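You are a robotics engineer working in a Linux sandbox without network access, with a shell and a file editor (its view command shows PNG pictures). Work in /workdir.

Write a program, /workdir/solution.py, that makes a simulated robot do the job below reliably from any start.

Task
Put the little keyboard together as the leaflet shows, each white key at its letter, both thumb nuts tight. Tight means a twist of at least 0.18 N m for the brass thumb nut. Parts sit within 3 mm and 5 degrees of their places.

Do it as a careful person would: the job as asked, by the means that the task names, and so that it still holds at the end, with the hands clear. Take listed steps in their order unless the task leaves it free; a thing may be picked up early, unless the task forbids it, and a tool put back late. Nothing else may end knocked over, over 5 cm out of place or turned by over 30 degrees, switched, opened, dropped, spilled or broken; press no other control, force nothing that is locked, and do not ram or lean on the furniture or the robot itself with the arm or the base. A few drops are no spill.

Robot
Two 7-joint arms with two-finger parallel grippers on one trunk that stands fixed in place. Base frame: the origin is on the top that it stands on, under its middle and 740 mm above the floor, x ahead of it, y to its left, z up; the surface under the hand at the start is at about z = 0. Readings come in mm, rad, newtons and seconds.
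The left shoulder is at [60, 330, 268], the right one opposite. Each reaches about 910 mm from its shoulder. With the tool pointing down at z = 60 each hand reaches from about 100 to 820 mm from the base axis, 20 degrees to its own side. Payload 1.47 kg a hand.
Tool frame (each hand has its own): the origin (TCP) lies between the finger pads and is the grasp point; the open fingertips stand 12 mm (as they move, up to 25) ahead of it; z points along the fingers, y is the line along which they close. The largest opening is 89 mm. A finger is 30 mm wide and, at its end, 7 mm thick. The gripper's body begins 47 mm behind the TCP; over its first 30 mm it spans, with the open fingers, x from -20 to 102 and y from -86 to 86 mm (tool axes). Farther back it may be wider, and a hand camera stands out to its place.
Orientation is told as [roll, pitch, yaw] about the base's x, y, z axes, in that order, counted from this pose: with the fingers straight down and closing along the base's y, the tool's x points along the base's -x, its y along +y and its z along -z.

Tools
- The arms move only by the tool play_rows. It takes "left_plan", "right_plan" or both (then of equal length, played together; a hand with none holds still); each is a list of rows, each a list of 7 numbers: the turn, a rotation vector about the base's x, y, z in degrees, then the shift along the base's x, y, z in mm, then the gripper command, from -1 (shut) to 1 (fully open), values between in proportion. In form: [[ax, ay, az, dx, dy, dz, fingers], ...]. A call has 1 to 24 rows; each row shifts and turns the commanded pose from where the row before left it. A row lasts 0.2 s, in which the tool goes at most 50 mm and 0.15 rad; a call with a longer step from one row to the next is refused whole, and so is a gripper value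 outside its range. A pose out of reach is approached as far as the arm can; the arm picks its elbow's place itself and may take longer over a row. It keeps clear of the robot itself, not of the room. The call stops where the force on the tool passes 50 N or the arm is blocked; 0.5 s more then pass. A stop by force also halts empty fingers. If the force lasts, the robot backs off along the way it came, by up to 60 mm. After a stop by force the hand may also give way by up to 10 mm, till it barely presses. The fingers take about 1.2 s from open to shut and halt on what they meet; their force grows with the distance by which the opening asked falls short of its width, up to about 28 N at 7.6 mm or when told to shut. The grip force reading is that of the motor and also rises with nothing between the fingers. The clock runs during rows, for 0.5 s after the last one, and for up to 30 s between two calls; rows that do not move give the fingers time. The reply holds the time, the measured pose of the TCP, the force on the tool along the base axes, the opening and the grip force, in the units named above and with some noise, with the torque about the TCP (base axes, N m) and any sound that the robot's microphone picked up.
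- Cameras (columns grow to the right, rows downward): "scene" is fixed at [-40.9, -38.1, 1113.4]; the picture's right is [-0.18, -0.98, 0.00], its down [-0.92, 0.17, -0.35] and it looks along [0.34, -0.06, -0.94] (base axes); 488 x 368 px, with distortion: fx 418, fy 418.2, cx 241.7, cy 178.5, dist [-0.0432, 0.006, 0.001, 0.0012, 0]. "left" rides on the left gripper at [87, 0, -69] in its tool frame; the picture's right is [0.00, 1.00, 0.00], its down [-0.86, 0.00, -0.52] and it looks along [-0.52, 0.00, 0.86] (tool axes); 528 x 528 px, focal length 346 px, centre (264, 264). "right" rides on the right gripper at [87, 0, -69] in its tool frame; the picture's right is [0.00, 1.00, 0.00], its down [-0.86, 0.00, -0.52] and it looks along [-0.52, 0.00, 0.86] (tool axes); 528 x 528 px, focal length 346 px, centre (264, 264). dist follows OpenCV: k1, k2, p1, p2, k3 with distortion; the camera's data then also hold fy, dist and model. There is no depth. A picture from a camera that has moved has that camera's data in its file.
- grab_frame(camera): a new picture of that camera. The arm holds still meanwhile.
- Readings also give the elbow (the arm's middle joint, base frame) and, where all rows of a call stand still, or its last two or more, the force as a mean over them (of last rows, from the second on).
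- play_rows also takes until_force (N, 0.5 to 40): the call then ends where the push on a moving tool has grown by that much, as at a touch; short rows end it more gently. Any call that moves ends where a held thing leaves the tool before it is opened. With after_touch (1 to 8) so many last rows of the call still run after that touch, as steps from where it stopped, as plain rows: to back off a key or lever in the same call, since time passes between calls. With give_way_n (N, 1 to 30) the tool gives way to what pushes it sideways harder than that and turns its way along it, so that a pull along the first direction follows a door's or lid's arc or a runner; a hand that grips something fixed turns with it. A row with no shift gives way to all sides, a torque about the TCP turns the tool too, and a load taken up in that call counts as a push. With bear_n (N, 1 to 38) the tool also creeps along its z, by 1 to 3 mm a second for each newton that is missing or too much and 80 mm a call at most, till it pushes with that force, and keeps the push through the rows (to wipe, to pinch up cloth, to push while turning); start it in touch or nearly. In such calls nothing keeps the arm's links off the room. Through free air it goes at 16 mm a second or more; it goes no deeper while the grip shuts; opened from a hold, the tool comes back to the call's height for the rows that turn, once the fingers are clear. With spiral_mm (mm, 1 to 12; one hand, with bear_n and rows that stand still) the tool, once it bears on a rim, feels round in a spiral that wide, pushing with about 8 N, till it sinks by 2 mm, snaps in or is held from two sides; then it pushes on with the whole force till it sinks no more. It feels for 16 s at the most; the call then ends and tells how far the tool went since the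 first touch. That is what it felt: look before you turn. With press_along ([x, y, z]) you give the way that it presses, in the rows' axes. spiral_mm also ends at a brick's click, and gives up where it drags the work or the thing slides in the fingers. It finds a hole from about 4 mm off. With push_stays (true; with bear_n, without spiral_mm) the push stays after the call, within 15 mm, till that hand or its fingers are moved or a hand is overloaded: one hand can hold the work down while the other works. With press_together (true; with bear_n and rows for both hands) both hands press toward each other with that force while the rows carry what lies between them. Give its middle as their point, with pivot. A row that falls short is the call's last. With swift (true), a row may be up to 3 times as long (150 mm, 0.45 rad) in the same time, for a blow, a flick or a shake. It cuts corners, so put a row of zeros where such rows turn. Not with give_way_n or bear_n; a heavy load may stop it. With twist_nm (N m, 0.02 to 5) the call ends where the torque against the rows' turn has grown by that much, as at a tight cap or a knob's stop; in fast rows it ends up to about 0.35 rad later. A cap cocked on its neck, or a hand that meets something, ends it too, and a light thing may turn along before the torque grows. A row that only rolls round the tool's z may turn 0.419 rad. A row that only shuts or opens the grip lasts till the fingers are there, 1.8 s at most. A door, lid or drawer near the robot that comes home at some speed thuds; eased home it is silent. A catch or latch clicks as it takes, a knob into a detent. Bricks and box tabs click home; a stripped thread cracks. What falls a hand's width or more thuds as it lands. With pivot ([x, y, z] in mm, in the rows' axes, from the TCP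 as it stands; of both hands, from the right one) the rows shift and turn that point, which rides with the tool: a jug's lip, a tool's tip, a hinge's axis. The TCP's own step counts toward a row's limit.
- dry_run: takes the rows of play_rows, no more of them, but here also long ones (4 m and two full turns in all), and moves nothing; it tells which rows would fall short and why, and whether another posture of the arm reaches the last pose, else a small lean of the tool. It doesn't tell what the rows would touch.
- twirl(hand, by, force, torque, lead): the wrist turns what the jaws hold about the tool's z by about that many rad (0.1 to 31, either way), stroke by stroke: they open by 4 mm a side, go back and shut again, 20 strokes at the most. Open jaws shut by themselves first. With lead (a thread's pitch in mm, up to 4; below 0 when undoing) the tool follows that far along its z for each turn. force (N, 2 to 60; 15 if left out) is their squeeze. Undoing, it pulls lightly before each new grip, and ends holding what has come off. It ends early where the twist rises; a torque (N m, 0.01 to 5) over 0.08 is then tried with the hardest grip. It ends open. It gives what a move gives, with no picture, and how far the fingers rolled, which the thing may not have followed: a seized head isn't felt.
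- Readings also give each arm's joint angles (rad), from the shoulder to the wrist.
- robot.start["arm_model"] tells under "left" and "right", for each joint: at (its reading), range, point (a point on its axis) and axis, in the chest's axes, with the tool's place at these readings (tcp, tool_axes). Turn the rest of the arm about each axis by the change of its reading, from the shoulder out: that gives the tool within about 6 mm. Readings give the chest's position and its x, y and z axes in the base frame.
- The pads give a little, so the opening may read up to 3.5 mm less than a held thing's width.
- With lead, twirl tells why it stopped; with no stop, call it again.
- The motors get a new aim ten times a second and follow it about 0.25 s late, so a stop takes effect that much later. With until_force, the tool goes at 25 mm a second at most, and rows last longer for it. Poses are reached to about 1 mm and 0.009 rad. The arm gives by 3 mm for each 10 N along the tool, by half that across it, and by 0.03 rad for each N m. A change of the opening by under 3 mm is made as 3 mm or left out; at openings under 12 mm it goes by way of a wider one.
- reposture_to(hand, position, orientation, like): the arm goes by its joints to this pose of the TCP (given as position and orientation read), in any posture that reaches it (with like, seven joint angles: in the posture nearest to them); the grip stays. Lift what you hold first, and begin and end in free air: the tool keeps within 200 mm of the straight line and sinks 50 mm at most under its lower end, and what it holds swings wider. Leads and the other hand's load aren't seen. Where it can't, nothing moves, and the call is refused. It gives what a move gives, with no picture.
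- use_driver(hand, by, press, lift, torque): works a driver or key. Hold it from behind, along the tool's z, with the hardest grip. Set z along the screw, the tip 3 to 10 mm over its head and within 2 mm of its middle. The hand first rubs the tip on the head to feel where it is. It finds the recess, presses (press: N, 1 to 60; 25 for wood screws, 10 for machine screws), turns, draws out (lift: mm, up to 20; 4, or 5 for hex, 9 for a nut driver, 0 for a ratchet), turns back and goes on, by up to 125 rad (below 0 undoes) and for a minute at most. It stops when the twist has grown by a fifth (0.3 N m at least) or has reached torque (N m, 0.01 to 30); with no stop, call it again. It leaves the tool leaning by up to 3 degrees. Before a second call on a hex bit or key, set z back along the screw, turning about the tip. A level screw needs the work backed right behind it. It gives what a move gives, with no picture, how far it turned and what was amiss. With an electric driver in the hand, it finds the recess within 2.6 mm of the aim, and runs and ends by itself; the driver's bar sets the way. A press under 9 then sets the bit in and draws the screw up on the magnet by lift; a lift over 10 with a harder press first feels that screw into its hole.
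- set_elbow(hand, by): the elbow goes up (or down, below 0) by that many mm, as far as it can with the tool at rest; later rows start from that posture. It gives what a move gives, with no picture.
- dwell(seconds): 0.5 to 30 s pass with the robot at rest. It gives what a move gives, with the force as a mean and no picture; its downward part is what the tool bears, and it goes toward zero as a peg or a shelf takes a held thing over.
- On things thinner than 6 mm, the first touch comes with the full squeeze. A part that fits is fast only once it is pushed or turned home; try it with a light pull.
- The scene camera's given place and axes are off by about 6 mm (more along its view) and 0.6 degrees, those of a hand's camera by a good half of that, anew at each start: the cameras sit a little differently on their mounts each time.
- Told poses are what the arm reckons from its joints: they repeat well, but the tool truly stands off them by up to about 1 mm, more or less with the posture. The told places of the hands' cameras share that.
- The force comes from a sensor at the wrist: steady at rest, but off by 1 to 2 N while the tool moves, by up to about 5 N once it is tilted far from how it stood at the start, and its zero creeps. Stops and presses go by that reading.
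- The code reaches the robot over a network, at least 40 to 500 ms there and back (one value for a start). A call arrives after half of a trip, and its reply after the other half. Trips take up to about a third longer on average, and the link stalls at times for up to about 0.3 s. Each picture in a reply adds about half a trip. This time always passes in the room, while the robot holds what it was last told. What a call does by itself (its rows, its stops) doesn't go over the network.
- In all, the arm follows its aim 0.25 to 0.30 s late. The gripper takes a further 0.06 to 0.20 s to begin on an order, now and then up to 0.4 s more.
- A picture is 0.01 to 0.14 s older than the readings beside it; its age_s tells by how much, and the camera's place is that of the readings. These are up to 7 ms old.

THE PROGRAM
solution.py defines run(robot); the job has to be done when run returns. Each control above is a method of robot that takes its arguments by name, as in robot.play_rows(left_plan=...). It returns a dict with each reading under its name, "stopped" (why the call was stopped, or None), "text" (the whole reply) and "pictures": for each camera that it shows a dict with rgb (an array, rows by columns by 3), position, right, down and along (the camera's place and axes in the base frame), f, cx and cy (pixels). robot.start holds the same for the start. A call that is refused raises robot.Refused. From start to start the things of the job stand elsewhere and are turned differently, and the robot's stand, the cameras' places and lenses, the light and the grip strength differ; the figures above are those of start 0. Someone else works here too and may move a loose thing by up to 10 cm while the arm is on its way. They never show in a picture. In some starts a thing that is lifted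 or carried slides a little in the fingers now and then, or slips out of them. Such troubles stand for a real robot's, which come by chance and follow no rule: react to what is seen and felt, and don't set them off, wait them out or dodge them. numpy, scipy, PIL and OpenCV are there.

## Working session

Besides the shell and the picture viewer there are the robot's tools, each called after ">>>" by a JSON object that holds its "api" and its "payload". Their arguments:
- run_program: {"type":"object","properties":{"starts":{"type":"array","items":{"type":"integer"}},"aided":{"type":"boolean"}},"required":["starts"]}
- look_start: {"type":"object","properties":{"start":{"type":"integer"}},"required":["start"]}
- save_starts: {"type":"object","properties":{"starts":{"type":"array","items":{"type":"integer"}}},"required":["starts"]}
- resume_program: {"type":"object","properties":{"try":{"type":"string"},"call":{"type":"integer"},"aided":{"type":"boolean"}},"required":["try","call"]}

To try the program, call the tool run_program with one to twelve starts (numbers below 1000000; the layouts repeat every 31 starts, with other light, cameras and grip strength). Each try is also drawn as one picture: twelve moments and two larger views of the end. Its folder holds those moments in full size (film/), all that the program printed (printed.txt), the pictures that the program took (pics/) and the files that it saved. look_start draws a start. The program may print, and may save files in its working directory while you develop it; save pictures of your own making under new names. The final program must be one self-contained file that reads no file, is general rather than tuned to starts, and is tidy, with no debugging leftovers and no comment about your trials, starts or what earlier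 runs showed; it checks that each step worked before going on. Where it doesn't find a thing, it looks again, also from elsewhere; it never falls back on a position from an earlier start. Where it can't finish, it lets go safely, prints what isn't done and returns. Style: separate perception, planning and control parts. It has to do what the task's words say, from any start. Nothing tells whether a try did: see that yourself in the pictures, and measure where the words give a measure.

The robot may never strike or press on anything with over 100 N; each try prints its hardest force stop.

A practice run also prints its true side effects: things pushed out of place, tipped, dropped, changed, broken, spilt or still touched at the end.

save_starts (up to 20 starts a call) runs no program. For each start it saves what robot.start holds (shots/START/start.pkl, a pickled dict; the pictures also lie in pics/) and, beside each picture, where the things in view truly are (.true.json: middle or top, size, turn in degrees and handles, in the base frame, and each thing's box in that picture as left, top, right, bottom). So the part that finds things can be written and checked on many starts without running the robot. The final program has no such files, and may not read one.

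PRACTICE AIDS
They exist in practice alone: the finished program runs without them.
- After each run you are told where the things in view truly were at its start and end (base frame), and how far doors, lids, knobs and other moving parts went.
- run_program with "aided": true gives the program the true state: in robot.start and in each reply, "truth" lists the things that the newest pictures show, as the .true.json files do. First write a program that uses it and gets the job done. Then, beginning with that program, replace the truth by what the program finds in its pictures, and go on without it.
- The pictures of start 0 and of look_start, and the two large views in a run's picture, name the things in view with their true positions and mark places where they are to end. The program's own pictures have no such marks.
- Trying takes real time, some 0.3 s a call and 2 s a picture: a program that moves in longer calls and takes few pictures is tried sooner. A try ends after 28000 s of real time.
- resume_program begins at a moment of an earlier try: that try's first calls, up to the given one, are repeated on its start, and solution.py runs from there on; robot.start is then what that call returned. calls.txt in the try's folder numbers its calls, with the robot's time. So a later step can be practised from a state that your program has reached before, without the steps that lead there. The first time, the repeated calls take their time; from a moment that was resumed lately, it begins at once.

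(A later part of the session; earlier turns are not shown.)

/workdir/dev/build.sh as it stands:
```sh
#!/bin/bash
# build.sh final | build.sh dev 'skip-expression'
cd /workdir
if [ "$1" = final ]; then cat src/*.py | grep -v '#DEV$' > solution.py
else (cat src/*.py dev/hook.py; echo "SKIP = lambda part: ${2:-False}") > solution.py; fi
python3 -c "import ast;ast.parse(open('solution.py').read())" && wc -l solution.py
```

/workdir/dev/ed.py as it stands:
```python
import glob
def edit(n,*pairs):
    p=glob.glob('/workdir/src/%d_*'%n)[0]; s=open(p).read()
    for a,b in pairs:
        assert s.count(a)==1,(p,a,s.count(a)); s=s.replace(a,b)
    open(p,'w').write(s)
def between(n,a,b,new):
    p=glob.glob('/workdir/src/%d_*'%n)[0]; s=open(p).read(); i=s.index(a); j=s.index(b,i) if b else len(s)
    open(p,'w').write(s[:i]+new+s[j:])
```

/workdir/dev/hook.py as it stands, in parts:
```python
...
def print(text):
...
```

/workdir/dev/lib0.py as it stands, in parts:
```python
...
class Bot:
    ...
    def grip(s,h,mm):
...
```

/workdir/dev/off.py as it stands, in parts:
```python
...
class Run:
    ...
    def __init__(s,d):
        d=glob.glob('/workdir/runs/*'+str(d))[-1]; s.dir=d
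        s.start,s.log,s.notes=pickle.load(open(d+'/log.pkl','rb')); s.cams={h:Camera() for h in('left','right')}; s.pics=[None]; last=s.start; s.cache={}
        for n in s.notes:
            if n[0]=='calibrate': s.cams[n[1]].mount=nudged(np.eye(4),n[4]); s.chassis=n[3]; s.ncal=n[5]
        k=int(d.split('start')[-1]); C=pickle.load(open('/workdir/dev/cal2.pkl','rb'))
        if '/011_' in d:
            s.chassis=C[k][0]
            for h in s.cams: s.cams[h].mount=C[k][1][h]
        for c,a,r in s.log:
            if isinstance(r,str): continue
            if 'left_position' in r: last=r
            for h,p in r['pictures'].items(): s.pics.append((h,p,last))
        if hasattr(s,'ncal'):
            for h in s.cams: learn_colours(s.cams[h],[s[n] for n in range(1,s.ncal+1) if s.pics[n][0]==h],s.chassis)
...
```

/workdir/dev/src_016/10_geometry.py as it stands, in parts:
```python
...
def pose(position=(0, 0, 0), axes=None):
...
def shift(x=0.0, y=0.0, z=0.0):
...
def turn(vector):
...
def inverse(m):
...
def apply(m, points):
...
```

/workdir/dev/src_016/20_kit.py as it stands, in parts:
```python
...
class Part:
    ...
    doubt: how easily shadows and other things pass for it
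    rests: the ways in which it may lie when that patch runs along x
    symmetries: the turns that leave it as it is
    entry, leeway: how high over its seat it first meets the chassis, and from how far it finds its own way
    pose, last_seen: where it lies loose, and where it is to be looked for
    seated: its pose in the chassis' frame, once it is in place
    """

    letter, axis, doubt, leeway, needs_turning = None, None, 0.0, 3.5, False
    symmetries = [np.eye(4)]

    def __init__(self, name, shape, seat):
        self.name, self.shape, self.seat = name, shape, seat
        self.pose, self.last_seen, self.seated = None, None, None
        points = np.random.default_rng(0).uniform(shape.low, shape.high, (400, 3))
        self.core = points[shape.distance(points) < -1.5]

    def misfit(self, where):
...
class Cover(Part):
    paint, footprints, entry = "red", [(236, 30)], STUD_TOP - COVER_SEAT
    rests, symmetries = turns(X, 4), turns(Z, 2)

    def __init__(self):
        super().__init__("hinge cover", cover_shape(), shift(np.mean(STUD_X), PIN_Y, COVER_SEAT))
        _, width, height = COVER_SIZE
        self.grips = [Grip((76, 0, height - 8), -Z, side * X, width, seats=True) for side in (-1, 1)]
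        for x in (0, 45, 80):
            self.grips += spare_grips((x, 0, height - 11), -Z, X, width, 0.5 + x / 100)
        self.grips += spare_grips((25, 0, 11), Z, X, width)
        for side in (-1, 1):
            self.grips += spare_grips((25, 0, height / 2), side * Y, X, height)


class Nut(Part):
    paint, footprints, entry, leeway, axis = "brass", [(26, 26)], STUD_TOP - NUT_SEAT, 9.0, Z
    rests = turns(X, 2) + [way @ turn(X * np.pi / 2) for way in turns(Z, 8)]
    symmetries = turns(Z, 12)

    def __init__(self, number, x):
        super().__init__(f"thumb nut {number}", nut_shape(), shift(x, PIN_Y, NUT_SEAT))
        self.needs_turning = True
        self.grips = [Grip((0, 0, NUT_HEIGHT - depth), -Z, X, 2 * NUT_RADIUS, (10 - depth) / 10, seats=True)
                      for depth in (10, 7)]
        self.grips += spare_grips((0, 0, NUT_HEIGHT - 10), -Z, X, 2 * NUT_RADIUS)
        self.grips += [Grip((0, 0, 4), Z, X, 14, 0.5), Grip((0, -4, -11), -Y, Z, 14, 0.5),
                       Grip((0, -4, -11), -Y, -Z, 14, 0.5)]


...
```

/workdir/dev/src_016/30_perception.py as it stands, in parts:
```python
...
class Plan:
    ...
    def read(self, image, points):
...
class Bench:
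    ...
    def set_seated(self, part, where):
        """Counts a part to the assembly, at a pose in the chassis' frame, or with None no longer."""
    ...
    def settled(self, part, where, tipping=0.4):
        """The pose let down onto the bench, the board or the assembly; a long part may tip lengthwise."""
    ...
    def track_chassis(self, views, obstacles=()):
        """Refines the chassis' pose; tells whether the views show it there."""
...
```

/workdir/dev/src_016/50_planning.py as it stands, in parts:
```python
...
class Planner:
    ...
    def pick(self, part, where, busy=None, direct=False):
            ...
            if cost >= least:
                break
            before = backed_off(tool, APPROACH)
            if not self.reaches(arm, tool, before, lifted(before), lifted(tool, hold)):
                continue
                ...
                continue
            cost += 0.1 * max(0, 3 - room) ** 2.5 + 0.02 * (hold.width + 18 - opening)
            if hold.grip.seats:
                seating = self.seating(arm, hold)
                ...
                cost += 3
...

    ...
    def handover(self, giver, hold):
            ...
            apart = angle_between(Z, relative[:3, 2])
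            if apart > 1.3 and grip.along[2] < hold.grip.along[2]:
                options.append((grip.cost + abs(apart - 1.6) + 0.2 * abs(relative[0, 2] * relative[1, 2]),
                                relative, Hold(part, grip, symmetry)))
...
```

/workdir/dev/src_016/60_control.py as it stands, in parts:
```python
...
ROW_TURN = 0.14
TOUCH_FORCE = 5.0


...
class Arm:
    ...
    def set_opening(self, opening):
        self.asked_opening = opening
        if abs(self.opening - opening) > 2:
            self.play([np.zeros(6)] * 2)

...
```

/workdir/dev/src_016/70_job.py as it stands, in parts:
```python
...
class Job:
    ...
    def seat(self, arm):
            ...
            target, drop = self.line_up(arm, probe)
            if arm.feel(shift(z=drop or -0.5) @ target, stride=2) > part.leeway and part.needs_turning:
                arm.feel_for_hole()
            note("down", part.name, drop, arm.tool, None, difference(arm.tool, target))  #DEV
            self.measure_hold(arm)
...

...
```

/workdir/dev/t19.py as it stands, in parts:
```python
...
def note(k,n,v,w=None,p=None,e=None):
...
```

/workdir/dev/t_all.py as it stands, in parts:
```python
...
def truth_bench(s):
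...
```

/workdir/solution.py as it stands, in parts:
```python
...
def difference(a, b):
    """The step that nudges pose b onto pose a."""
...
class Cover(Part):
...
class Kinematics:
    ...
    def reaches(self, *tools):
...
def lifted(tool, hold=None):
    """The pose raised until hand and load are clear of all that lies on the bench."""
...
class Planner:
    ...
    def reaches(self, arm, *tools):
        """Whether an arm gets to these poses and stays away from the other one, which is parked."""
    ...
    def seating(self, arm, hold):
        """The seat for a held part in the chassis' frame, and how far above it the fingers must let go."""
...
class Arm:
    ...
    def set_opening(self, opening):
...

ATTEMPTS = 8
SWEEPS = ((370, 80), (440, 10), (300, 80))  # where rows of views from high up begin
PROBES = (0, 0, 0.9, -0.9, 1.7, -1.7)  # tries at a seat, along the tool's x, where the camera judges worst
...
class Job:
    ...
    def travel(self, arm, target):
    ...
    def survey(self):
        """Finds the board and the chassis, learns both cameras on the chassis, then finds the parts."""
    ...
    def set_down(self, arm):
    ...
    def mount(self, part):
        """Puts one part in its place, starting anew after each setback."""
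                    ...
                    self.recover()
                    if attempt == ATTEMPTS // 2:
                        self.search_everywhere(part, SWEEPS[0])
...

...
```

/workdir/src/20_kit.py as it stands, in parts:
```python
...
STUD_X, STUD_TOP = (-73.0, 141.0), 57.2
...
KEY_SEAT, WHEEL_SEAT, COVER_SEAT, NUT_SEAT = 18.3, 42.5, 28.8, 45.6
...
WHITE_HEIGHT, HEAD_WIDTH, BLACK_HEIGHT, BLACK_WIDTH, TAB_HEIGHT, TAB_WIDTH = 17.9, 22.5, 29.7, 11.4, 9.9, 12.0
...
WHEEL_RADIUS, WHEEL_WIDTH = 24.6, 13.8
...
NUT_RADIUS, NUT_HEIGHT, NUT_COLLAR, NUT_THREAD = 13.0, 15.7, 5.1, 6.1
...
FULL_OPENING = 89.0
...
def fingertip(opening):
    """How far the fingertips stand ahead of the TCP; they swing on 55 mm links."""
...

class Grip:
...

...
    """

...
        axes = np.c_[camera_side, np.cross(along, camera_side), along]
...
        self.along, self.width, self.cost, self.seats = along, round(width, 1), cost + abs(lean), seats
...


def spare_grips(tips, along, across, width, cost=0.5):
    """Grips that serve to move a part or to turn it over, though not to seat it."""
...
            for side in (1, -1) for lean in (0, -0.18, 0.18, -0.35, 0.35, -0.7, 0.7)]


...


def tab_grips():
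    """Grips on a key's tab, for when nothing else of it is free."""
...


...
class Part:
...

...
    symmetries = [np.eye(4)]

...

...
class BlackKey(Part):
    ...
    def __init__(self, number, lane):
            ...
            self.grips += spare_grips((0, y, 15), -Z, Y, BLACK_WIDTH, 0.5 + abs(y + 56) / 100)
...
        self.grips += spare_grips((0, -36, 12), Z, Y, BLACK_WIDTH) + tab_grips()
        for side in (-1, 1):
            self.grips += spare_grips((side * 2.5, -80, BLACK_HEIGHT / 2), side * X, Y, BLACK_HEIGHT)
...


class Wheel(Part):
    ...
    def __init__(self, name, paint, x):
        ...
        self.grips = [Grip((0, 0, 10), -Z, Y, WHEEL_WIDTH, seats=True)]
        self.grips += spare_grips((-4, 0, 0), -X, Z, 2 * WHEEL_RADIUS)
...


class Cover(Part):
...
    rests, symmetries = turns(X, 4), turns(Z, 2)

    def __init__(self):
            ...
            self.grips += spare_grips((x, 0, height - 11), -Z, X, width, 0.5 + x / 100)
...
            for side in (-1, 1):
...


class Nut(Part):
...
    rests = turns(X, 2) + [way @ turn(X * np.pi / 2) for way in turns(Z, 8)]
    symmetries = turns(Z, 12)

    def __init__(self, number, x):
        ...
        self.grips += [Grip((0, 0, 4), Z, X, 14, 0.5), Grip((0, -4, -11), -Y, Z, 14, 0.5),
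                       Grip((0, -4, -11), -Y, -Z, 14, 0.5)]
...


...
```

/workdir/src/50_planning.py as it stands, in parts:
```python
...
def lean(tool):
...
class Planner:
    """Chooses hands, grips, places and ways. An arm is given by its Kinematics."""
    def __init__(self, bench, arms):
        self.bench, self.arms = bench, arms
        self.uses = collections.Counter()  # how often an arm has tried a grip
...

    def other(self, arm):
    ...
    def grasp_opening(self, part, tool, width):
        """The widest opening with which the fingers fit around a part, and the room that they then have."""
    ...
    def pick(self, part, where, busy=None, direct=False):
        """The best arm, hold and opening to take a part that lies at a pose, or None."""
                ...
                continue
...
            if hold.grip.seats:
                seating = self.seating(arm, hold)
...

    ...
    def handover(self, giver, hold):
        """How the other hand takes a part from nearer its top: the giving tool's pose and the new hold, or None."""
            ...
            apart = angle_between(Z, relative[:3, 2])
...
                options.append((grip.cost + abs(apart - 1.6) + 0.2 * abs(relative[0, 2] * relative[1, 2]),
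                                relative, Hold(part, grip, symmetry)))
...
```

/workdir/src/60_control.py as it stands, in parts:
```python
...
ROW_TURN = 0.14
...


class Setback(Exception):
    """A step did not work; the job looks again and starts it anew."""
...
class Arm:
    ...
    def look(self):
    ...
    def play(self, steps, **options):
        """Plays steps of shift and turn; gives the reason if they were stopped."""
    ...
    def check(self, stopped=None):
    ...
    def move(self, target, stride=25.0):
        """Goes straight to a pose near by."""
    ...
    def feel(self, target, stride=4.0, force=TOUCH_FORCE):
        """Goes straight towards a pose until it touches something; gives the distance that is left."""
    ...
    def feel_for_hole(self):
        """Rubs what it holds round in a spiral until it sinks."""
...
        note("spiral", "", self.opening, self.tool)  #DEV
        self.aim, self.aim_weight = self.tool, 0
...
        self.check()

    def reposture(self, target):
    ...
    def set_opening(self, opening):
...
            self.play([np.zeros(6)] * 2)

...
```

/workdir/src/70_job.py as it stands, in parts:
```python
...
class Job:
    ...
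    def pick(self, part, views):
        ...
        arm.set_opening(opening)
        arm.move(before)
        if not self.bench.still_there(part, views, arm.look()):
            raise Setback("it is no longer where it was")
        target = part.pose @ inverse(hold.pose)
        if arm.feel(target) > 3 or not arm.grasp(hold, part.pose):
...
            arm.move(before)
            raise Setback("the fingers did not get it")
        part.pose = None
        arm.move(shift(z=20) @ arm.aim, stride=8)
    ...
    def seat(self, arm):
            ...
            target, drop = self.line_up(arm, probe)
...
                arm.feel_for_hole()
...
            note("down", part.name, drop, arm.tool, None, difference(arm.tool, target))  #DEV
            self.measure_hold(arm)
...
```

```bash
cd /workdir; cp dev/final_016.py solution.py; sed -n '482,714p' src/30_perception.py
```

```text
class Bench:
    """What is known of where the things are."""

    def __init__(self):
        self.parts = kit()
        self.board = self.chassis = None
        self.assembly = CHASSIS

    def things(self, but=None):
        """The assembly and the loose parts, as (shape, pose) pairs."""
        return [(self.assembly, self.chassis)] + [(p.shape, p.pose) for p in self.parts
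                                                   if p.pose is not None and p is not but]

    def things_near(self, point, but=None):
        return [(shape, where) for shape, where in self.things(but)
                if shape.distance(apply(inverse(where), [point]))[0] < 110]

    def obstacles(self, but=None):
        return self.things(but) + [(SURROUNDINGS, self.board), (STAND, np.eye(4))]

    def set_seated(self, part, where):
        """Counts a part to the assembly, at a pose in the chassis' frame, or with None no longer."""
        part.seated, part.pose = where, None
        self.assembly = joined([(CHASSIS, np.eye(4))] + [(p.shape, p.seated) for p in self.parts
                                                         if p.seated is not None], 4.0)

    def swap_twins(self, part):
        """Lets each loose part that is just like this one stand for the next."""
        twins = [p for p in self.parts if p.seated is None and (p.paint, p.letter) == (part.paint, part.letter)]
        for twin, place in zip(twins, [(p.pose, p.last_seen) for p in twins[1:] + twins[:1]]):
            twin.pose, twin.last_seen = place

    def board_margin(self, points):
        """How far points lie within the board's edge."""
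        return (np.array(BOARD_SIZE) / 2 - np.abs(apply(inverse(self.board), points)[..., :2])).min(-1)

    def on_chassis(self, points):
        return (np.abs(apply(inverse(self.chassis), points)[..., :2]) < CHASSIS.high[:2]).all(-1)

    def settled(self, part, where, tipping=0.4):
        """The pose let down onto the bench, the board or the assembly; a long part may tip lengthwise."""
        points, middle = apply(where, part.shape.points), apply(where, part.shape.middle)
        feet = apply(inverse(self.chassis), points * (1, 1, 0))
        ground = np.maximum(BOARD_TOP * (self.board_margin(points) > 3),
                            100 * self.assembly.leaves(feet, np.zeros_like(feet) + 100 * Z))
        along = unit(where[:3, np.argmax(part.shape.high - part.shape.low)] * (1, 1, 0))
        slopes = np.linspace(-tipping, tipping, 81) if part.axis is None else np.zeros(1)
        lifts = (ground - points[:, 2] - np.outer(slopes, (points - middle) @ along)).max(1)
        tipped = turn(np.cross(along, Z) * slopes[lifts.argmin()])
        return pose(middle + Z * lifts.min()) @ tipped @ pose(-middle) @ where

    def patches(self, part, views, plan, count):
        """The likeliest unclaimed patches of the part's paint, as poses on the bench."""
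        ground = BOARD_TOP * (self.board_margin(plan.points) > 0)
        height = cv2.GaussianBlur(ground, (0, 0), 10 / plan.cell) + 0.6 * np.ptp(part.shape.corners[:, 2])
        free = [1 - cv2.dilate(sum(v.silhouette(shape.solids, where) for shape, where in self.things(part)),
                               np.ones((3, 3), np.uint8)).clip(0, 1) for v in views]
        image = plan.mosaic(views, [v.paint(part.paint) * f for v, f in zip(views, free)], height)
        if part.letter:
            sticker = plan.mosaic(views, [v.paint(part.letter) * f for v, f in zip(views, free)], height + 7)
            image = np.maximum(image, sticker)
            sticker = cv2.dilate(cv2.GaussianBlur(sticker, (0, 0), 4 / plan.cell), np.ones((5, 5), np.uint8))
        headings = np.radians(np.arange(0, 180, 3) if part.axis is None else [0])
        matches = [plan.match(image, patch_pattern(*size), size[0] / 2 + 16, headings) for size in part.footprints]
        response, bearing = np.take_along_axis(np.array(matches), np.argmax(matches, 0)[None, :1], 0)[0]
        response[self.on_chassis(plan.points) | (self.board_margin(plan.points) < -190)] = 0
        for shape, where in self.obstacles()[-2:]:
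            likely = response > 0.15
            response[likely] *= shape.distance(apply(inverse(where), plan.points[likely] + 20 * Z)) > 0
        found = []
        while len(found) < 12 and response.max() > 0.15:
            best = np.unravel_index(response.argmax(), response.shape)
            patch, merit = pose(plan.points[best]) @ turn(Z * bearing[best]), response[best]
            if part.letter:
                ends = apply(patch, np.outer((-1, 1), X) * (STICKER_Y - part.shape.middle[1]))
                merit *= 1 + 3 * plan.read(sticker, ends).max()
            found.append((merit, patch))
            local = np.abs(apply(inverse(patch), plan.points))
            response[(local[..., 0] < 0.7 * part.footprints[0][0]) & (local[..., 1] < part.footprints[0][1])] = 0
        return [patch for _, patch in sorted(found, key=lambda f: -f[0])[:count]]

    def tested(self, part, guess, views, level_reaches, free_reaches):
        """A guess fitted to the views: how believable it is, and the pose."""
        place = apply(guess, part.shape.middle)
        near = self.things_near(place, part)
        where = fit(part.shape, guess, views, near, LEVEL_SLACK, level_reaches)
        where = fit(part.shape, where, views, near, LOOSE_SLACK, free_reaches)
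        if part.axis is not None and abs(where[2, :3] @ part.axis) < 0.99:
            up, spoke = where[2, :3], np.roll(part.axis, 2)
            where = where @ turn(part.axis * np.arctan2(np.cross(spoke, up) @ part.axis, spoke @ up))
        obstacles = self.obstacles(part)
        sunk = np.any([shape.distance(apply(inverse(at) @ where, part.core)) < 0 for shape, at in obstacles], 0)
        afloat = max(0, gap([(part.shape, where)], obstacles) - 5)
        colours = min(1, 2 * paint_share(part, where, views, near)) * sticker_agreement(part, where, views, near)
        doubt = part.doubt + CLUTTER * self.on_chassis(place) + sunk.mean() + 0.03 * afloat
        return support(part.shape, where, views, near) * colours - doubt, where

    def improved(self, part, trial, views):
        """Where a trial fits only in part, tries it slid and rolled lengthwise, higher and lower."""
        along, middle = np.eye(3)[np.argmax(part.shape.high - part.shape.low)], pose(part.shape.middle)
        changes = ([pose(along * slide) for slide in (-21, -13, -6, 6, 13, 21)]
                   + [middle @ turn(along * roll) @ inverse(middle) for roll in (-0.9, -0.45, 0.45, 0.9)])
        reached = 0.2
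        while reached + 0.02 < trial[0] < CERTAIN:
            reached, where = trial
            guesses = [where @ change for change in changes] + [shift(z=rise) @ where for rise in (-8, 0, 8)]
            trial = best_of([trial] + [self.tested(part, guess, views, (), (5, 4, 3, 2, 1)) for guess in guesses])
        return trial

    def search(self, part, views, plan, guesses=(), least=BELIEVABLE):
        """Looks for a part at some guessed poses and within a plan; tells whether it was found."""
        trials = [self.improved(part, self.tested(part, guess, views, (4,), (4, 3, 2, 1)), views) for guess in guesses]
        for patch in self.patches(part, views, plan, 4):
            seeing = [v for v in views if v.shows(circle(patch[:3, 3] + 20 * Z, 20)).mean() > 0.7]
            seeing = sorted(seeing, key=lambda v: np.linalg.norm(v.eye - patch[:3, 3]))[:3]
            rests = [self.settled(part, patch @ rest @ pose(-part.shape.middle), tipping) for rest in part.rests
                     for tipping in ((0.4, 0) if abs(self.board_margin(patch[:3, 3])) < 20 else (0.4,))]
            rough = sorted((self.tested(part, r, seeing, (9, 6, 4), (4, 2)) for r in rests), key=lambda t: -t[0])
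            for _, where in rough[:3]:
                trials += [self.tested(part, pose(patch[:3, 0] * slide) @ where, seeing, (), (4, 3, 2, 1))
                           for slide in (0, -6, 6, -13, 13)]
            if best_of(trials)[0] > CERTAIN:
                break
        return self.believe(part, trials, least)

    @staticmethod
    def believe(part, trials, least):
        """Takes the best trial as the part's pose if it is good enough, else at most as a place to look."""
        belief, where = best_of(trials)
        part.belief = belief  #DEV
        note("search", part.name, belief, where, part)  #DEV
        part.pose = where if belief > least else None
        if belief > (0.3 if part.last_seen is None else BELIEVABLE):
            part.last_seen = where
        return part.pose is not None

    def search_all(self, views):
        """Looks for all parts; those that are seen most clearly claim their patches first."""
        for least, part in itertools.product((CERTAIN, BELIEVABLE), self.parts):
            if part.pose is None:
                part.last_seen = None
                self.search(part, views, self.whole_plan(), least=least)

    def search_assembly(self, part, views):
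        """Looks for a part that has fallen onto the assembly, in views from straight above."""
        rests = {tuple(rest[2, :3].round(1)): rest for rest in part.rests if np.abs(rest[2, :3]).max() > 0.9}
        headings, guesses = np.radians(np.arange(0, 360, 3 if part.axis is None else 15)), []
        for view in views:
            x, y, _ = view.eye
            edges = EdgeMap(view, Plan((x - 130, y - 130), (x + 130, y + 130), 1.5), ON_THE_KEYS)
            edges.erase(self.assembly, self.chassis)
            edges.ask_for(part.paint)
            for rest in rests.values():
                guesses += edges.matches(part.shape, shift(x + 20, y, ON_THE_KEYS) @ rest @ pose(-part.shape.middle),
                                         headings, 6)
        rough = [self.tested(part, self.settled(part, guess), views, (), (6, 4, 3)) for guess in guesses]
        trials = [self.improved(part, trial, views) for trial in sorted(rough, key=lambda t: -t[0])[:4]]
        return self.believe(part, trials, BELIEVABLE)

    def whole_plan(self):
        x, y = self.board[:2, 3]
        return Plan((20, y - 680), (x + 360, y + 680), 2)

    def locate(self, part, views):
        """Looks for a part around where it was last seen, and checks on the others in view."""
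        x, y, _ = apply(part.last_seen, part.shape.middle)
        plan, gone = Plan((x - 260, y - 260), (x + 260, y + 260), 2), []
        for other in self.parts:
            if other is not part and other.pose is not None and all(
                    v.shows(apply(other.pose, other.core)).mean() > 0.8 for v in views):
                belief, where = self.tested(other, other.pose, views, (3,), (3, 2, 1))
                other.pose = where if belief > BELIEVABLE - 0.15 else None
                gone += [other] * (other.pose is None)
        found = self.search(part, views, plan, [part.last_seen])
        for other in gone:
            self.search(other, views, plan)
        return found

    def still_there(self, part, earlier, view):
        """Refines a part's pose with a new view; tells whether that view bears it out."""
        near = self.things_near(apply(part.pose, part.shape.middle), part)
        views = earlier + [view]
        _, where = self.tested(part, part.pose, views, (), (2, 1, 1))
        flat = self.settled(part, levelled(where, part.shape.middle), 0)
        apart = np.abs(apply(flat, part.shape.corners) - apply(where, part.shape.corners)).max()
        flat = fit(part.shape, flat, views, near, FLAT_SLACK, (2, 1, 1))
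        loss = support(part.shape, where, views, near) - support(part.shape, flat, views, near)
        if apart < (5 if loss < 0.05 else 2):
            where = flat
        closest = fit(part.shape, where, [view], near, (0.3, 0.3, 0.3, 0.005, 0.005, 0.005), (1, 1))
        note("still", part.name, support(part.shape, closest, [view], near), where, part)  #DEV
        if support(part.shape, closest, [view], near) < 0.45:
            return False
        part.pose = part.last_seen = where
        return True

    def fit_chassis(self, guesses, views, obstacles, reaches):
        """Takes the chassis' pose from the best guess, or from a key further on; tells whether the views show it."""
        def best(poses):
            fits = [fit(self.assembly, guess, views, obstacles, FLAT_SLACK, reaches) for guess in poses]
            return best_of((support(self.assembly, where, views, obstacles), where) for where in fits)

        belief, where = best(guesses)
        if belief < CERTAIN:
            rival = best(where @ shift(side * step) for side in (-1, 1) for step in (LANES[0], KEY_PITCH))
            belief, where = rival if rival[0] > belief + 0.06 else (belief, where)
        note("chassis", "", belief, where)  #DEV
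        if belief > CHASSIS_SEEN:
            self.chassis = where
        return belief > CHASSIS_SEEN

    def track_chassis(self, views, obstacles=()):
        """Refines the chassis' pose; tells whether the views show it there."""
        return self.fit_chassis([self.chassis], views, obstacles, (3, 2, 1, 0.5))

    def relocate_chassis(self, view, obstacles):
        """Looks for the chassis around its last place, in a view from high up; tells whether it was found."""
        x, y = self.chassis[:2, 3]
        edges = EdgeMap(view, Plan((x - 340, y - 340), (x + 340, y + 340), 3),
                        BOARD_TOP + self.assembly.points[:, 2].mean())
        guesses = edges.matches(self.assembly, self.chassis, np.radians(np.arange(-60, 61, 1.5)), 4)
        return self.fit_chassis(guesses, [view], obstacles, (8, 5, 3, 2))

    def sits(self, part, views):
        """The part's pose in the chassis' frame if the views show it in its seat, else None."""
        others = [(CHASSIS, self.chassis)] + [(p.shape, self.chassis @ p.seated)
                                              for p in self.parts if p.seated is not None and p is not part]
        where = fit(part.shape, self.chassis @ part.seat, views, others, (1, 1, 1, 0.02, 0.02, 0.02), (2, 1.5, 1))
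        local = inverse(self.chassis) @ where
        belief = (support(part.shape, where, views, others) + paint_share(part, where, views, others)) / 2
        note("sits", part.name, belief, where, part, difference(local, part.seat))  #DEV
        return local if part.fits(local) and belief > 0.4 + 2 * part.doubt else None
```

```bash
cd /workdir; cp -r src dev/src_016; cat > /tmp/e.py <<'E'
import sys; sys.path.insert(0,'/workdir/dev')
from ed import *
between(20,'class Grip:','def tab_grips','''class Grip:
    """A way to hold a part: a point of it between the pads, where the fingers point, and the camera's side.

    on_pad: where that point lies on the pads, in tool axes from the middle of their end
    """

    def __init__(self, point, along, camera_side, width, cost=0.0, lean=0.0, on_pad=(0, 0, 0), seats=False):
        axes = np.c_[camera_side, np.cross(along, camera_side), along]
        self.tool = pose(point, axes) @ turn(Y * lean) @ inverse(pose(on_pad + Z * fingertip(width)))
        self.along, self.width, self.cost, self.seats = along, round(width, 1), cost + abs(lean), seats
        self.firm = not any(on_pad)


def spare_grips(tips, along, across, width, cost=0.5):
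    """Grips that serve to move a part or to turn it over, though not to seat it."""
    return [Grip(tips - 12 * abs(np.sin(lean)) * along, along, side * across, width, cost, lean)
            for side in (1, -1) for lean in (0, -0.18, 0.18, -0.35, 0.35, -0.7, 0.7)]


def nips(edge, along, across, width):
    """Grips on just the edge of a part, by the pads' ends or corners, to get it out of a cramped place."""
    ways = [(0, 0)] + [(way * lean, -way * 11) for way in (1, -1) for lean in (0, 0.35, 0.78)]
    return [Grip(edge, along, side * across, width, 2 + abs(aside) / 50, lean, (aside, 0, -3.7))
            for side in (1, -1) for lean, aside in ways]


''')
edit(20,('''        self.grips += spare_grips((0, -36, 12), Z, Y, BLACK_WIDTH) + tab_grips()
''','''        self.grips += spare_grips((0, -56.2, 13.5), -Z, X, 77.7, 1.3)
        self.grips += spare_grips((0, -36, 12), Z, Y, BLACK_WIDTH) + tab_grips()
'''),
('''        self.grips += spare_grips((-4, 0, 0), -X, Z, 2 * WHEEL_RADIUS)
''','''        self.grips += spare_grips((-4, 0, 0), -X, Z, 2 * WHEEL_RADIUS)
        self.grips += nips(Z * WHEEL_RADIUS, -Z, Y, WHEEL_WIDTH) + nips(X * WHEEL_WIDTH / 2, -X, Z, 2 * WHEEL_RADIUS)
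'''),
('''        self.grips += spare_grips((25, 0, 11), Z, X, width)
        for side in (-1, 1):
            self.grips += spare_grips((25, 0, height / 2), side * Y, X, height)
''','''        for x, cost in ((25, 0.5), (75, 1.2)):
            self.grips += spare_grips((x, 0, 11), Z, X, width, cost)
            for side in (-1, 1):
                self.grips += spare_grips((x, 0, height / 2), side * Y, X, height, cost)
'''),
('''                       Grip((0, -4, -11), -Y, -Z, 14, 0.5)]
''','''                       Grip((0, -4, -11), -Y, -Z, 14, 0.5)]
        self.grips += nips(Z * NUT_HEIGHT, -Z, X, 2 * NUT_RADIUS) + nips((0, 0, 0), Z, X, 14)
        self.grips += nips((0, NUT_RADIUS - 0.4, (NUT_COLLAR + NUT_HEIGHT) / 2), -Y, X, NUT_HEIGHT - NUT_COLLAR)
'''),
('''    letter, axis, doubt, leeway, needs_turning = None, None, 0.0, 3.5, False
''','''    letter, axis, doubt, leeway, on_studs, needs_turning = None, None, 0.0, 3.5, False, False
'''),
('''    paint, footprints, entry = "red", [(236, 30)], STUD_TOP - COVER_SEAT
''','''    paint, footprints, entry, on_studs = "red", [(236, 30)], STUD_TOP - COVER_SEAT, True
'''),
('''    paint, footprints, entry, leeway, axis = "brass", [(26, 26)], STUD_TOP - NUT_SEAT, 9.0, Z
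''','''    paint, footprints, entry, leeway, axis, on_studs = "brass", [(26, 26)], STUD_TOP - NUT_SEAT, 9.0, Z, True
'''))
edit(50,('''        self.uses = collections.Counter()  # how often an arm has tried a grip
''','''        self.uses = collections.Counter()  # how often an arm has tried a grip
        self.misses = collections.Counter()  # how often the fingers did not get a part; they then ask for more room
'''),
('''            cost += 0.1 * max(0, 3 - room) ** 2.5 + 0.02 * (hold.width + 18 - opening)
''','''            cost += 0.1 * 4 ** min(self.misses[part], 3) * max(0, 3 - room) ** 2.5 + 0.02 * (hold.width + 18 - opening)
'''),
('''            if apart > 1.3 and grip.along[2] < hold.grip.along[2]:
''','''            if apart > 1.3 and grip.firm and grip.along[2] < hold.grip.along[2]:
'''))
edit(60,('TOUCH_FORCE = 5.0\n','TOUCH_FORCE, FIRM_FORCE = 5.0, 10.0\n'),
('''        self.play([np.zeros(6)] * 2, bear_n=6, spiral_mm=5)
        note("spiral", "", self.opening, self.tool)  #DEV
        self.aim, self.aim_weight = self.tool, 0
        self.check()
''','''        sank = self.play([np.zeros(6)] * 2, bear_n=6, spiral_mm=5)
        note("spiral", "", self.opening, self.tool)  #DEV
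        self.aim, self.aim_weight = self.tool, 0
        if not sank:
            self.feel(shift(z=0.3) @ self.aim)  # a guarded step takes off the push that is left
        self.check()
'''),
('''        self.asked_opening = opening
        if abs(self.opening - opening) > 2:
''','''        self.asked_opening = min(opening, FULL_OPENING)
        if abs(self.opening - self.asked_opening) > 2:
'''))
edit(70,('''            arm.move(before)
            raise Setback("the fingers did not get it")
''','''            self.planner.misses[part] += 1
            arm.move(before)
            raise Setback("the fingers did not get it")
'''),
('''            if arm.feel(shift(z=drop or -0.5) @ target, stride=2) > part.leeway and part.needs_turning:
                arm.feel_for_hole()
''','''            bottom = shift(z=drop or -0.5) @ target
            if (arm.feel(bottom, stride=2) > part.leeway and part.on_studs
                    and arm.feel(bottom, stride=2, force=FIRM_FORCE) > part.entry - 3):
                arm.feel_for_hole()
                self.bench.track_chassis([arm.look()], arm.load)
'''))
E
python3 /tmp/e.py; cat dev/t_all.py; cat dev/t_np.py; cat dev/stat.py
```

```text
exec(open('dev/off.py').read()); sys.path.insert(0,'dev'); from tab import things
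NAMES={'low c':"C",'high c':"C'",**{k:k.upper() for k in 'defgab'}}
def truth_bench(s):
    T=things(s); b=Bench(); start=pickle.load(open(f'shots/{s}/start.pkl','rb')); P={p.name:p for p in b.parts}; k=0
    for t in T:
        n=t['name']; R=turn(Z*np.radians(t['yaw']))
        if 'chassis' in n: b.chassis=shift(*t['centre'][:2],11)@R; b.board=shift(410,round(t['centre'][1]/50)*50)
    for t in T:
        n=t['name']; R=turn(Z*np.radians(t['yaw']))
        if 'chassis' in n: continue
        if 'white' in n: p=P['white key '+NAMES[n[:-10]]]
        elif 'black' in n: k+=1; p=P['black key %d'%k]
        else: p=P[n]
        if t['tilt']>40: R=R@turn(Y*np.pi/2)
        p.pose=p.last_seen=b.settled(p,pose(t['centre'])@R@pose(-p.shape.middle))
    return b,[Kinematics(start,n) for n in('left','right')]
if __name__=='__main__':
  for s in map(int,sys.argv[1:]):
    b,K=truth_bench(s); P=Planner(b,K); o=[]
    for p in b.parts:
        usual=[Hold(p,g,sy) for g in p.grips if g.seats for sy in p.symmetries[:1]]
        se=''.join('LR'[i] for i,a in enumerate(K) if any(P.seating(a,h) for h in usual))
        if not se: o.append(p.name+' NOSEAT')
        if p.pose is not None:
            r=P.pick(p,p.pose); pt=apply(p.pose,p.shape.middle)
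            if r is None: o.append(p.name+' NOPICK %s'%pt.round())
            else:
                a,h,_=r; n=len(P.viewpoints(a,pt)); d=P.seating(a,h)
                if n<2: o.append(p.name+' views %d'%n)
                steps='LR'[K.index(a)]
                for _ in range(5):
                    if P.seating(a,h): break
                    ho=h.grip.along[2]>=0 and P.handover(a,h)
                    if ho: a,h=P.other(a),ho[1]; steps+='h'+'LR'[K.index(a)]; continue
                    T=P.resting_place(a,h)
                    if T is None: steps+=' NOREST'; break
                    p.pose=T@h.pose; r=P.pick(p,p.pose,a)
                    if r is None: steps+=' NOPICK2'; break
                    a,h,_=r; steps+='_'+'LR'[K.index(a)]
                else: steps+=' ENDLESS'
                if len(steps)>1: o.append(p.name.replace('white key ','').replace(' key ','').replace(' wheel','')+' '+steps)
        b.set_seated(p,p.seat)
    print(s,b.chassis[:2,3],'; '.join(o),flush=True)
__name__='x'; exec(open('dev/t_all.py').read())
for f in sys.argv[1:]:
    s,name,st=pickle.load(open(f,'rb')); b,K=truth_bench(s); P=Planner(b,K)
    for q,(w,se) in zip(b.parts,st):
        q.pose=w
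        if se is not None: b.set_seated(q,se)
    p=[q for q in b.parts if q.name==name][0]; print(f,name,apply(p.pose,p.shape.middle).round(),np.degrees(heading(p.pose[:3,0])).round(),P.pick(p,p.pose) is not None)
    for g in p.grips:
        tool=p.pose@g.tool
        if lean(tool)<1:
            o,room=P.grasp_opening(p,tool,g.width)
            if room>-12:
                h=Hold(p,g,np.eye(4)); before=backed_off(tool,APPROACH)
                print('  ',g.tool[:3,3].round(),g.width,round(lean(tool),2),[(P.reaches(a,tool),P.reaches(a,tool,before,lifted(before),lifted(tool,h)),round(a.polar(tool)[5],2)) for a in K if a.polar(tool)[1]<800],o,round(room,1))
import sys,glob,pickle,numpy as np
for d in sorted(glob.glob('/workdir/runs/%s*'%sys.argv[1])):
    st,log,N=pickle.load(open(d+'/log.pkl','rb')); L=[l for l in open(d+'/notes.txt').read().split('\n')]
    mn={k:min([x[2] for x in N if x[0]==k] or [9]) for k in('inhand','chassis','sits','still')}
    print(d[-8:],'cal',[round(x[2],2) for x in N if x[0]=='calibrate'],' '.join('%s %.2f'%kv for kv in mn.items()),'grasps',sum(x[0]=='grasp' for x in N))
    for x in N:
        e=x[4]; s=None
        if x[0]=='inhand' and (np.abs(e[:3]).max()>2.5 or abs(e[4])>.03 or x[2]<.5): s='inhand %.2f %s %.0f'%(x[2],e[:3].round(1),e[4]*1e3)
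        if x[0]=='down' and e[2]>x[2]+(8.5 if 'nut' in x[1] else 3): s='MISS %.1f'%e[2]
        if x[0]=='spiral': s='spiral'
        if x[0]=='sits' and x[2]<.6: s='sits %.2f %s'%(x[2],e[:3].round(1))
        if x[0]=='still' and x[2]<.55: s='still %.2f'%x[2]
        if s: print('    #%d p%d'%(x[6],x[5]),x[1][:200],s)
```

```bash
cd /workdir; cat > dev/t23.py <<'E'
__name__='x'; exec(open('dev/t_all.py').read())
b,K=truth_bench(30); P=Planner(b,K)
for p in b.parts[:16]: b.set_seated(p,p.seat)
n=b.parts[16]; b.parts[17].pose=None
UP,DOWN,RIM=np.eye(4),turn(X*np.pi),turn(X*np.pi/2)
def tell(tag,p):
    t=time.time(); r=P.pick(p,p.pose); s='NONE'
    if r:
        a,h,o=r; tool=p.pose@inverse(h.pose); s='w %.1f cost %.2f firm %s lean %.2f open %.0f room %.1f ho %s'%(h.width,h.grip.cost,h.grip.firm,lean(tool),o,P.grasp_opening(p,tool,h.width)[1],h.grip.along[2]>=0 and P.handover(a,h) is not None)
    print(tag,apply(inverse(b.chassis)@p.pose,p.shape.middle).round(1),s,'%.1fs'%(time.time()-t),flush=True)
for tag,u,v,R,yaw in [('chan rim25',141.5,15,RIM,65),('chan rim0',141.5,15,RIM,90),('chan rim90',141.5,15,RIM,0),('chan up',141.3,15,UP,0),('chan down',141.3,15,DOWN,0),('chan rim cover',141.5,40,RIM,90),('chan up cover',141.3,40,UP,0),
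   ('deck wall up',-141.5,30,UP,0),('deck block up',-110,7,UP,0),('deck block down',-110,7,DOWN,0),('deck corner up',-141.5,7,UP,0),('deck corner down',-141.5,7,DOWN,0),('deck corner rim',-141.5,7,RIM,45),('deck keys corner',-73.5,40,UP,0),('gap up',10.3,10,UP,0),('gap down',10.3,10,DOWN,0),('mat front up',0,-105,UP,0),('mat rim',0,-105,RIM,90)]:
    n.pose=b.settled(n,b.chassis@shift(u,v,80)@turn(Z*np.radians(yaw))@R@pose(-n.shape.middle)); tell(tag,n)
b,K=truth_bench(13); P=Planner(b,K)
for p in b.parts[:12]: b.set_seated(p,p.seat)
p=b.parts[12]
for x in (518,450):
  p.pose=b.settled(p,shift(x,-37,26)@turn(-Z*np.pi/2)@pose(-p.shape.middle))
  for m in range(3): P.misses[p]=m; tell('black misses %d'%m,p)
E
python3 dev/t23.py
```

```text
chan rim25 [141.5  15.   27.6] w 10.6 cost 2.00 firm False lean 0.00 open 29 room -0.5 ho False 1.5s
chan rim0 [141.5  15.   27.6] w 10.6 cost 2.00 firm False lean 0.00 open 29 room -0.5 ho False 1.2s
chan rim90 [141.5  15.   27.6] w 10.6 cost 3.00 firm False lean 0.78 open 29 room 6.9 ho True 2.5s
chan up [141.3  15.   22.7] w 26.0 cost 3.00 firm False lean 0.78 open 44 room 1.8 ho False 4.7s
chan down [141.3  15.   22.7] w 14.0 cost 3.00 firm False lean 0.78 open 32 room 1.1 ho True 2.4s
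chan rim cover [141.5  40.   27.6] w 10.6 cost 2.22 firm False lean 0.00 open 29 room -0.5 ho False 0.9s
chan up cover [141.3  40.   22.7] NONE 4.5s
deck wall up [-141.5   30.    22.7] w 26.0 cost 2.22 firm False lean 0.00 open 39 room 6.0 ho False 6.8s
deck block up [-110.     7.    22.7] w 26.0 cost 1.20 firm True lean 0.70 open 44 room 2.0 ho False 4.9s
deck block down [-110.     7.    22.7] w 14.0 cost 2.22 firm False lean 0.00 open 32 room 9.5 ho True 1.2s
deck corner up [-141.5    7.    22.7] NONE 8.3s
deck corner down [-141.5    7.    22.7] NONE 3.9s
deck corner rim [-141.5    7.    53.9] w 14.0 cost 0.50 firm True lean 0.00 open 32 room 4.7 ho True 0.4s
deck keys corner [-73.5  40.   22.7] NONE 9.3s
gap up [10.3 10.  43.9] w 26.0 cost 0.00 firm True lean 0.00 open 44 room -0.4 ho False 0.6s
gap down [10.3 10.  43.9] w 14.0 cost 0.50 firm True lean 0.00 open 32 room -0.2 ho True 1.4s
mat front up [   0.  -105.     7.8] w 26.0 cost 2.22 firm False lean 0.00 open 44 room 9.5 ho False 4.6s
mat rim [   0.  -105.    12.8] w 14.0 cost 0.50 firm True lean 0.52 open 19 room 0.8 ho True 0.6s
black misses 0 [187.   73.   14.8] w 11.4 cost 0.00 firm True lean 0.00 open 16 room 1.0 ho False 0.3s
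black misses 1 [187.   73.   14.8] w 11.4 cost 0.00 firm True lean 0.00 open 16 room 1.0 ho False 0.2s
black misses 2 [187.   73.   14.8] w 77.7 cost 1.30 firm True lean 0.00 open 96 room 5.0 ho False 0.7s
black misses 0 [187.    5.   14.8] w 11.4 cost 0.00 firm True lean 0.00 open 16 room 1.0 ho False 0.2s
black misses 1 [187.    5.   14.8] w 11.4 cost 0.00 firm True lean 0.00 open 16 room 1.0 ho False 0.2s
black misses 2 [187.    5.   14.8] w 77.7 cost 1.30 firm True lean 0.00 open 96 room 5.0 ho False 0.7s
```

```bash
cd /workdir; cat > /tmp/e.py <<'E'
import sys; sys.path.insert(0,'/workdir/dev')
from ed import *
edit(70,('ATTEMPTS = 8\n','ATTEMPTS = 12\n'),('if attempt == ATTEMPTS // 2:','if attempt % 5 == 4:'))
E
python3 /tmp/e.py
cat > dev/loop.py <<'E'

# ---- development only: many deliberate drops over the assembly, and biased tries at the cover's seat ----
class _Dropped(Exception): pass
_line_up, _mount, _init, _seating, _fits = Job.line_up, Job.mount, Job.__init__, Planner.seating, Cover.fits
LEFT = {"hinge cover": 1, "thumb nut 1": 7, "modulation wheel": 1}
BIAS, BIASED = [np.eye(4)], [4]
def _seeded(self, robot):
    _init(self, robot)
    self.rng = np.random.default_rng(int(abs(sum(robot.start["left_position"]) * 10 + sum(robot.start["right_position"]) * 1000)))
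def _dropping(self, arm, probe):
    hold, rng = arm.hold, self.rng
    if LEFT.get(hold.part.name):
        LEFT[hold.part.name] -= 1
        seat = self.planner.seating(arm.kinematics, hold)[0]
        tool = lifted(self.bench.chassis @ seat @ inverse(hold.pose), hold)
        a = rng.uniform(0, 6.3); step = rng.uniform(0, 22) * np.array([np.cos(a), np.sin(a), 0])
        for _ in range(50):
            spot = apply(self.bench.chassis, (rng.uniform(-160, 160), rng.uniform(-60, 80), 0)) - step
            t = pose((spot - apply(tool @ hold.pose, hold.part.shape.middle)) * (1, 1, 0)) @ tool
            if self.planner.reaches(arm.kinematics, t): break
        self.travel(arm, t)
        arm.hold = None
        note("DROP", hold.part.name, np.linalg.norm(step), arm.tool @ hold.pose, hold.part)
        arm.asked_opening = hold.width + 20
        arm.play([np.r_[step, 0, 0, 0]] * 3); arm.set_opening(0); arm.hold = hold
        raise _Dropped()
    if hold.part.name == "thumb nut 1":
        self.set_down(arm); raise _Dropped("end")
    if isinstance(hold.part, Cover) and BIASED[0]:
        BIAS[0] = shift(rng.uniform(-2.5, 2.5), rng.uniform(-1.8, 1.8)) @ turn(Z * rng.uniform(-.004, .004))
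        note("BIAS", "", 0, None, None, difference(BIAS[0], np.eye(4)))
    try:
        return _line_up(self, arm, 0 if BIASED[0] else probe)
    finally:
        BIAS[0] = np.eye(4)
def _biased(self, arm, hold):
    s = _seating(self, arm, hold)
    return s and (s[0] @ BIAS[0], s[1])
def _again(self, where, distance=2.5, angle=0.07):
    ok = _fits(self, where, distance, angle)
    if angle == 0.08 and BIASED[0]:
        BIASED[0] -= 1; note("BIASED", "", ok); RES.append("b%d" % ok)
        return False
    return ok
RES = []
def _looping(self, part):
    while True:
        try:
            return _mount(self, part)
        except _Dropped as e:
            if e.args:
                print("ALL RECOVERED " + " ".join(RES)); return
            RES.append(part.name[0])
        except Setback:
            print("GAVE UP " + " ".join(RES)); raise
def _once(self):
    self.survey()
    for part in self.bench.parts[:17]: self.mount(part)
Job.line_up, Job.mount, Job.__init__, Planner.seating, Cover.fits, Job.assemble = _dropping, _looping, _seeded, _biased, _again, _once
E
dev/build.sh dev; cat dev/loop.py >> solution.py; python3 -c "import solution"; timeout 560 python3 dev/t_all.py 4 12 13 18 23 30
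```

```text
2142 solution.py
4 [445. 150.] black3 RhL_L; black5 R_R; pitch R_L; modulation RhL
12 [ 395. -100.] modulation RhL
13 [445. 150.] pitch R_L
18 [443. 134.] A L_R; B L_R; C' L_R
23 [ 445. -150.] C' LhR_R; black2 R_R; black3 R_R
30 [ 445. -250.] F L_R; B L_R
```

```bash
cd /workdir; tail -3 solution.py | cut -c1-150; ls runs | tail -3
```

```text
    self.survey()
    for part in self.bench.parts[:17]: self.mount(part)
Job.line_up, Job.mount, Job.__init__, Planner.seating, Cover.fits, Job.assemble = _dropping, _looping, _seeded, _biased, _again, _once
016_start247
017_start234
018_start234
```

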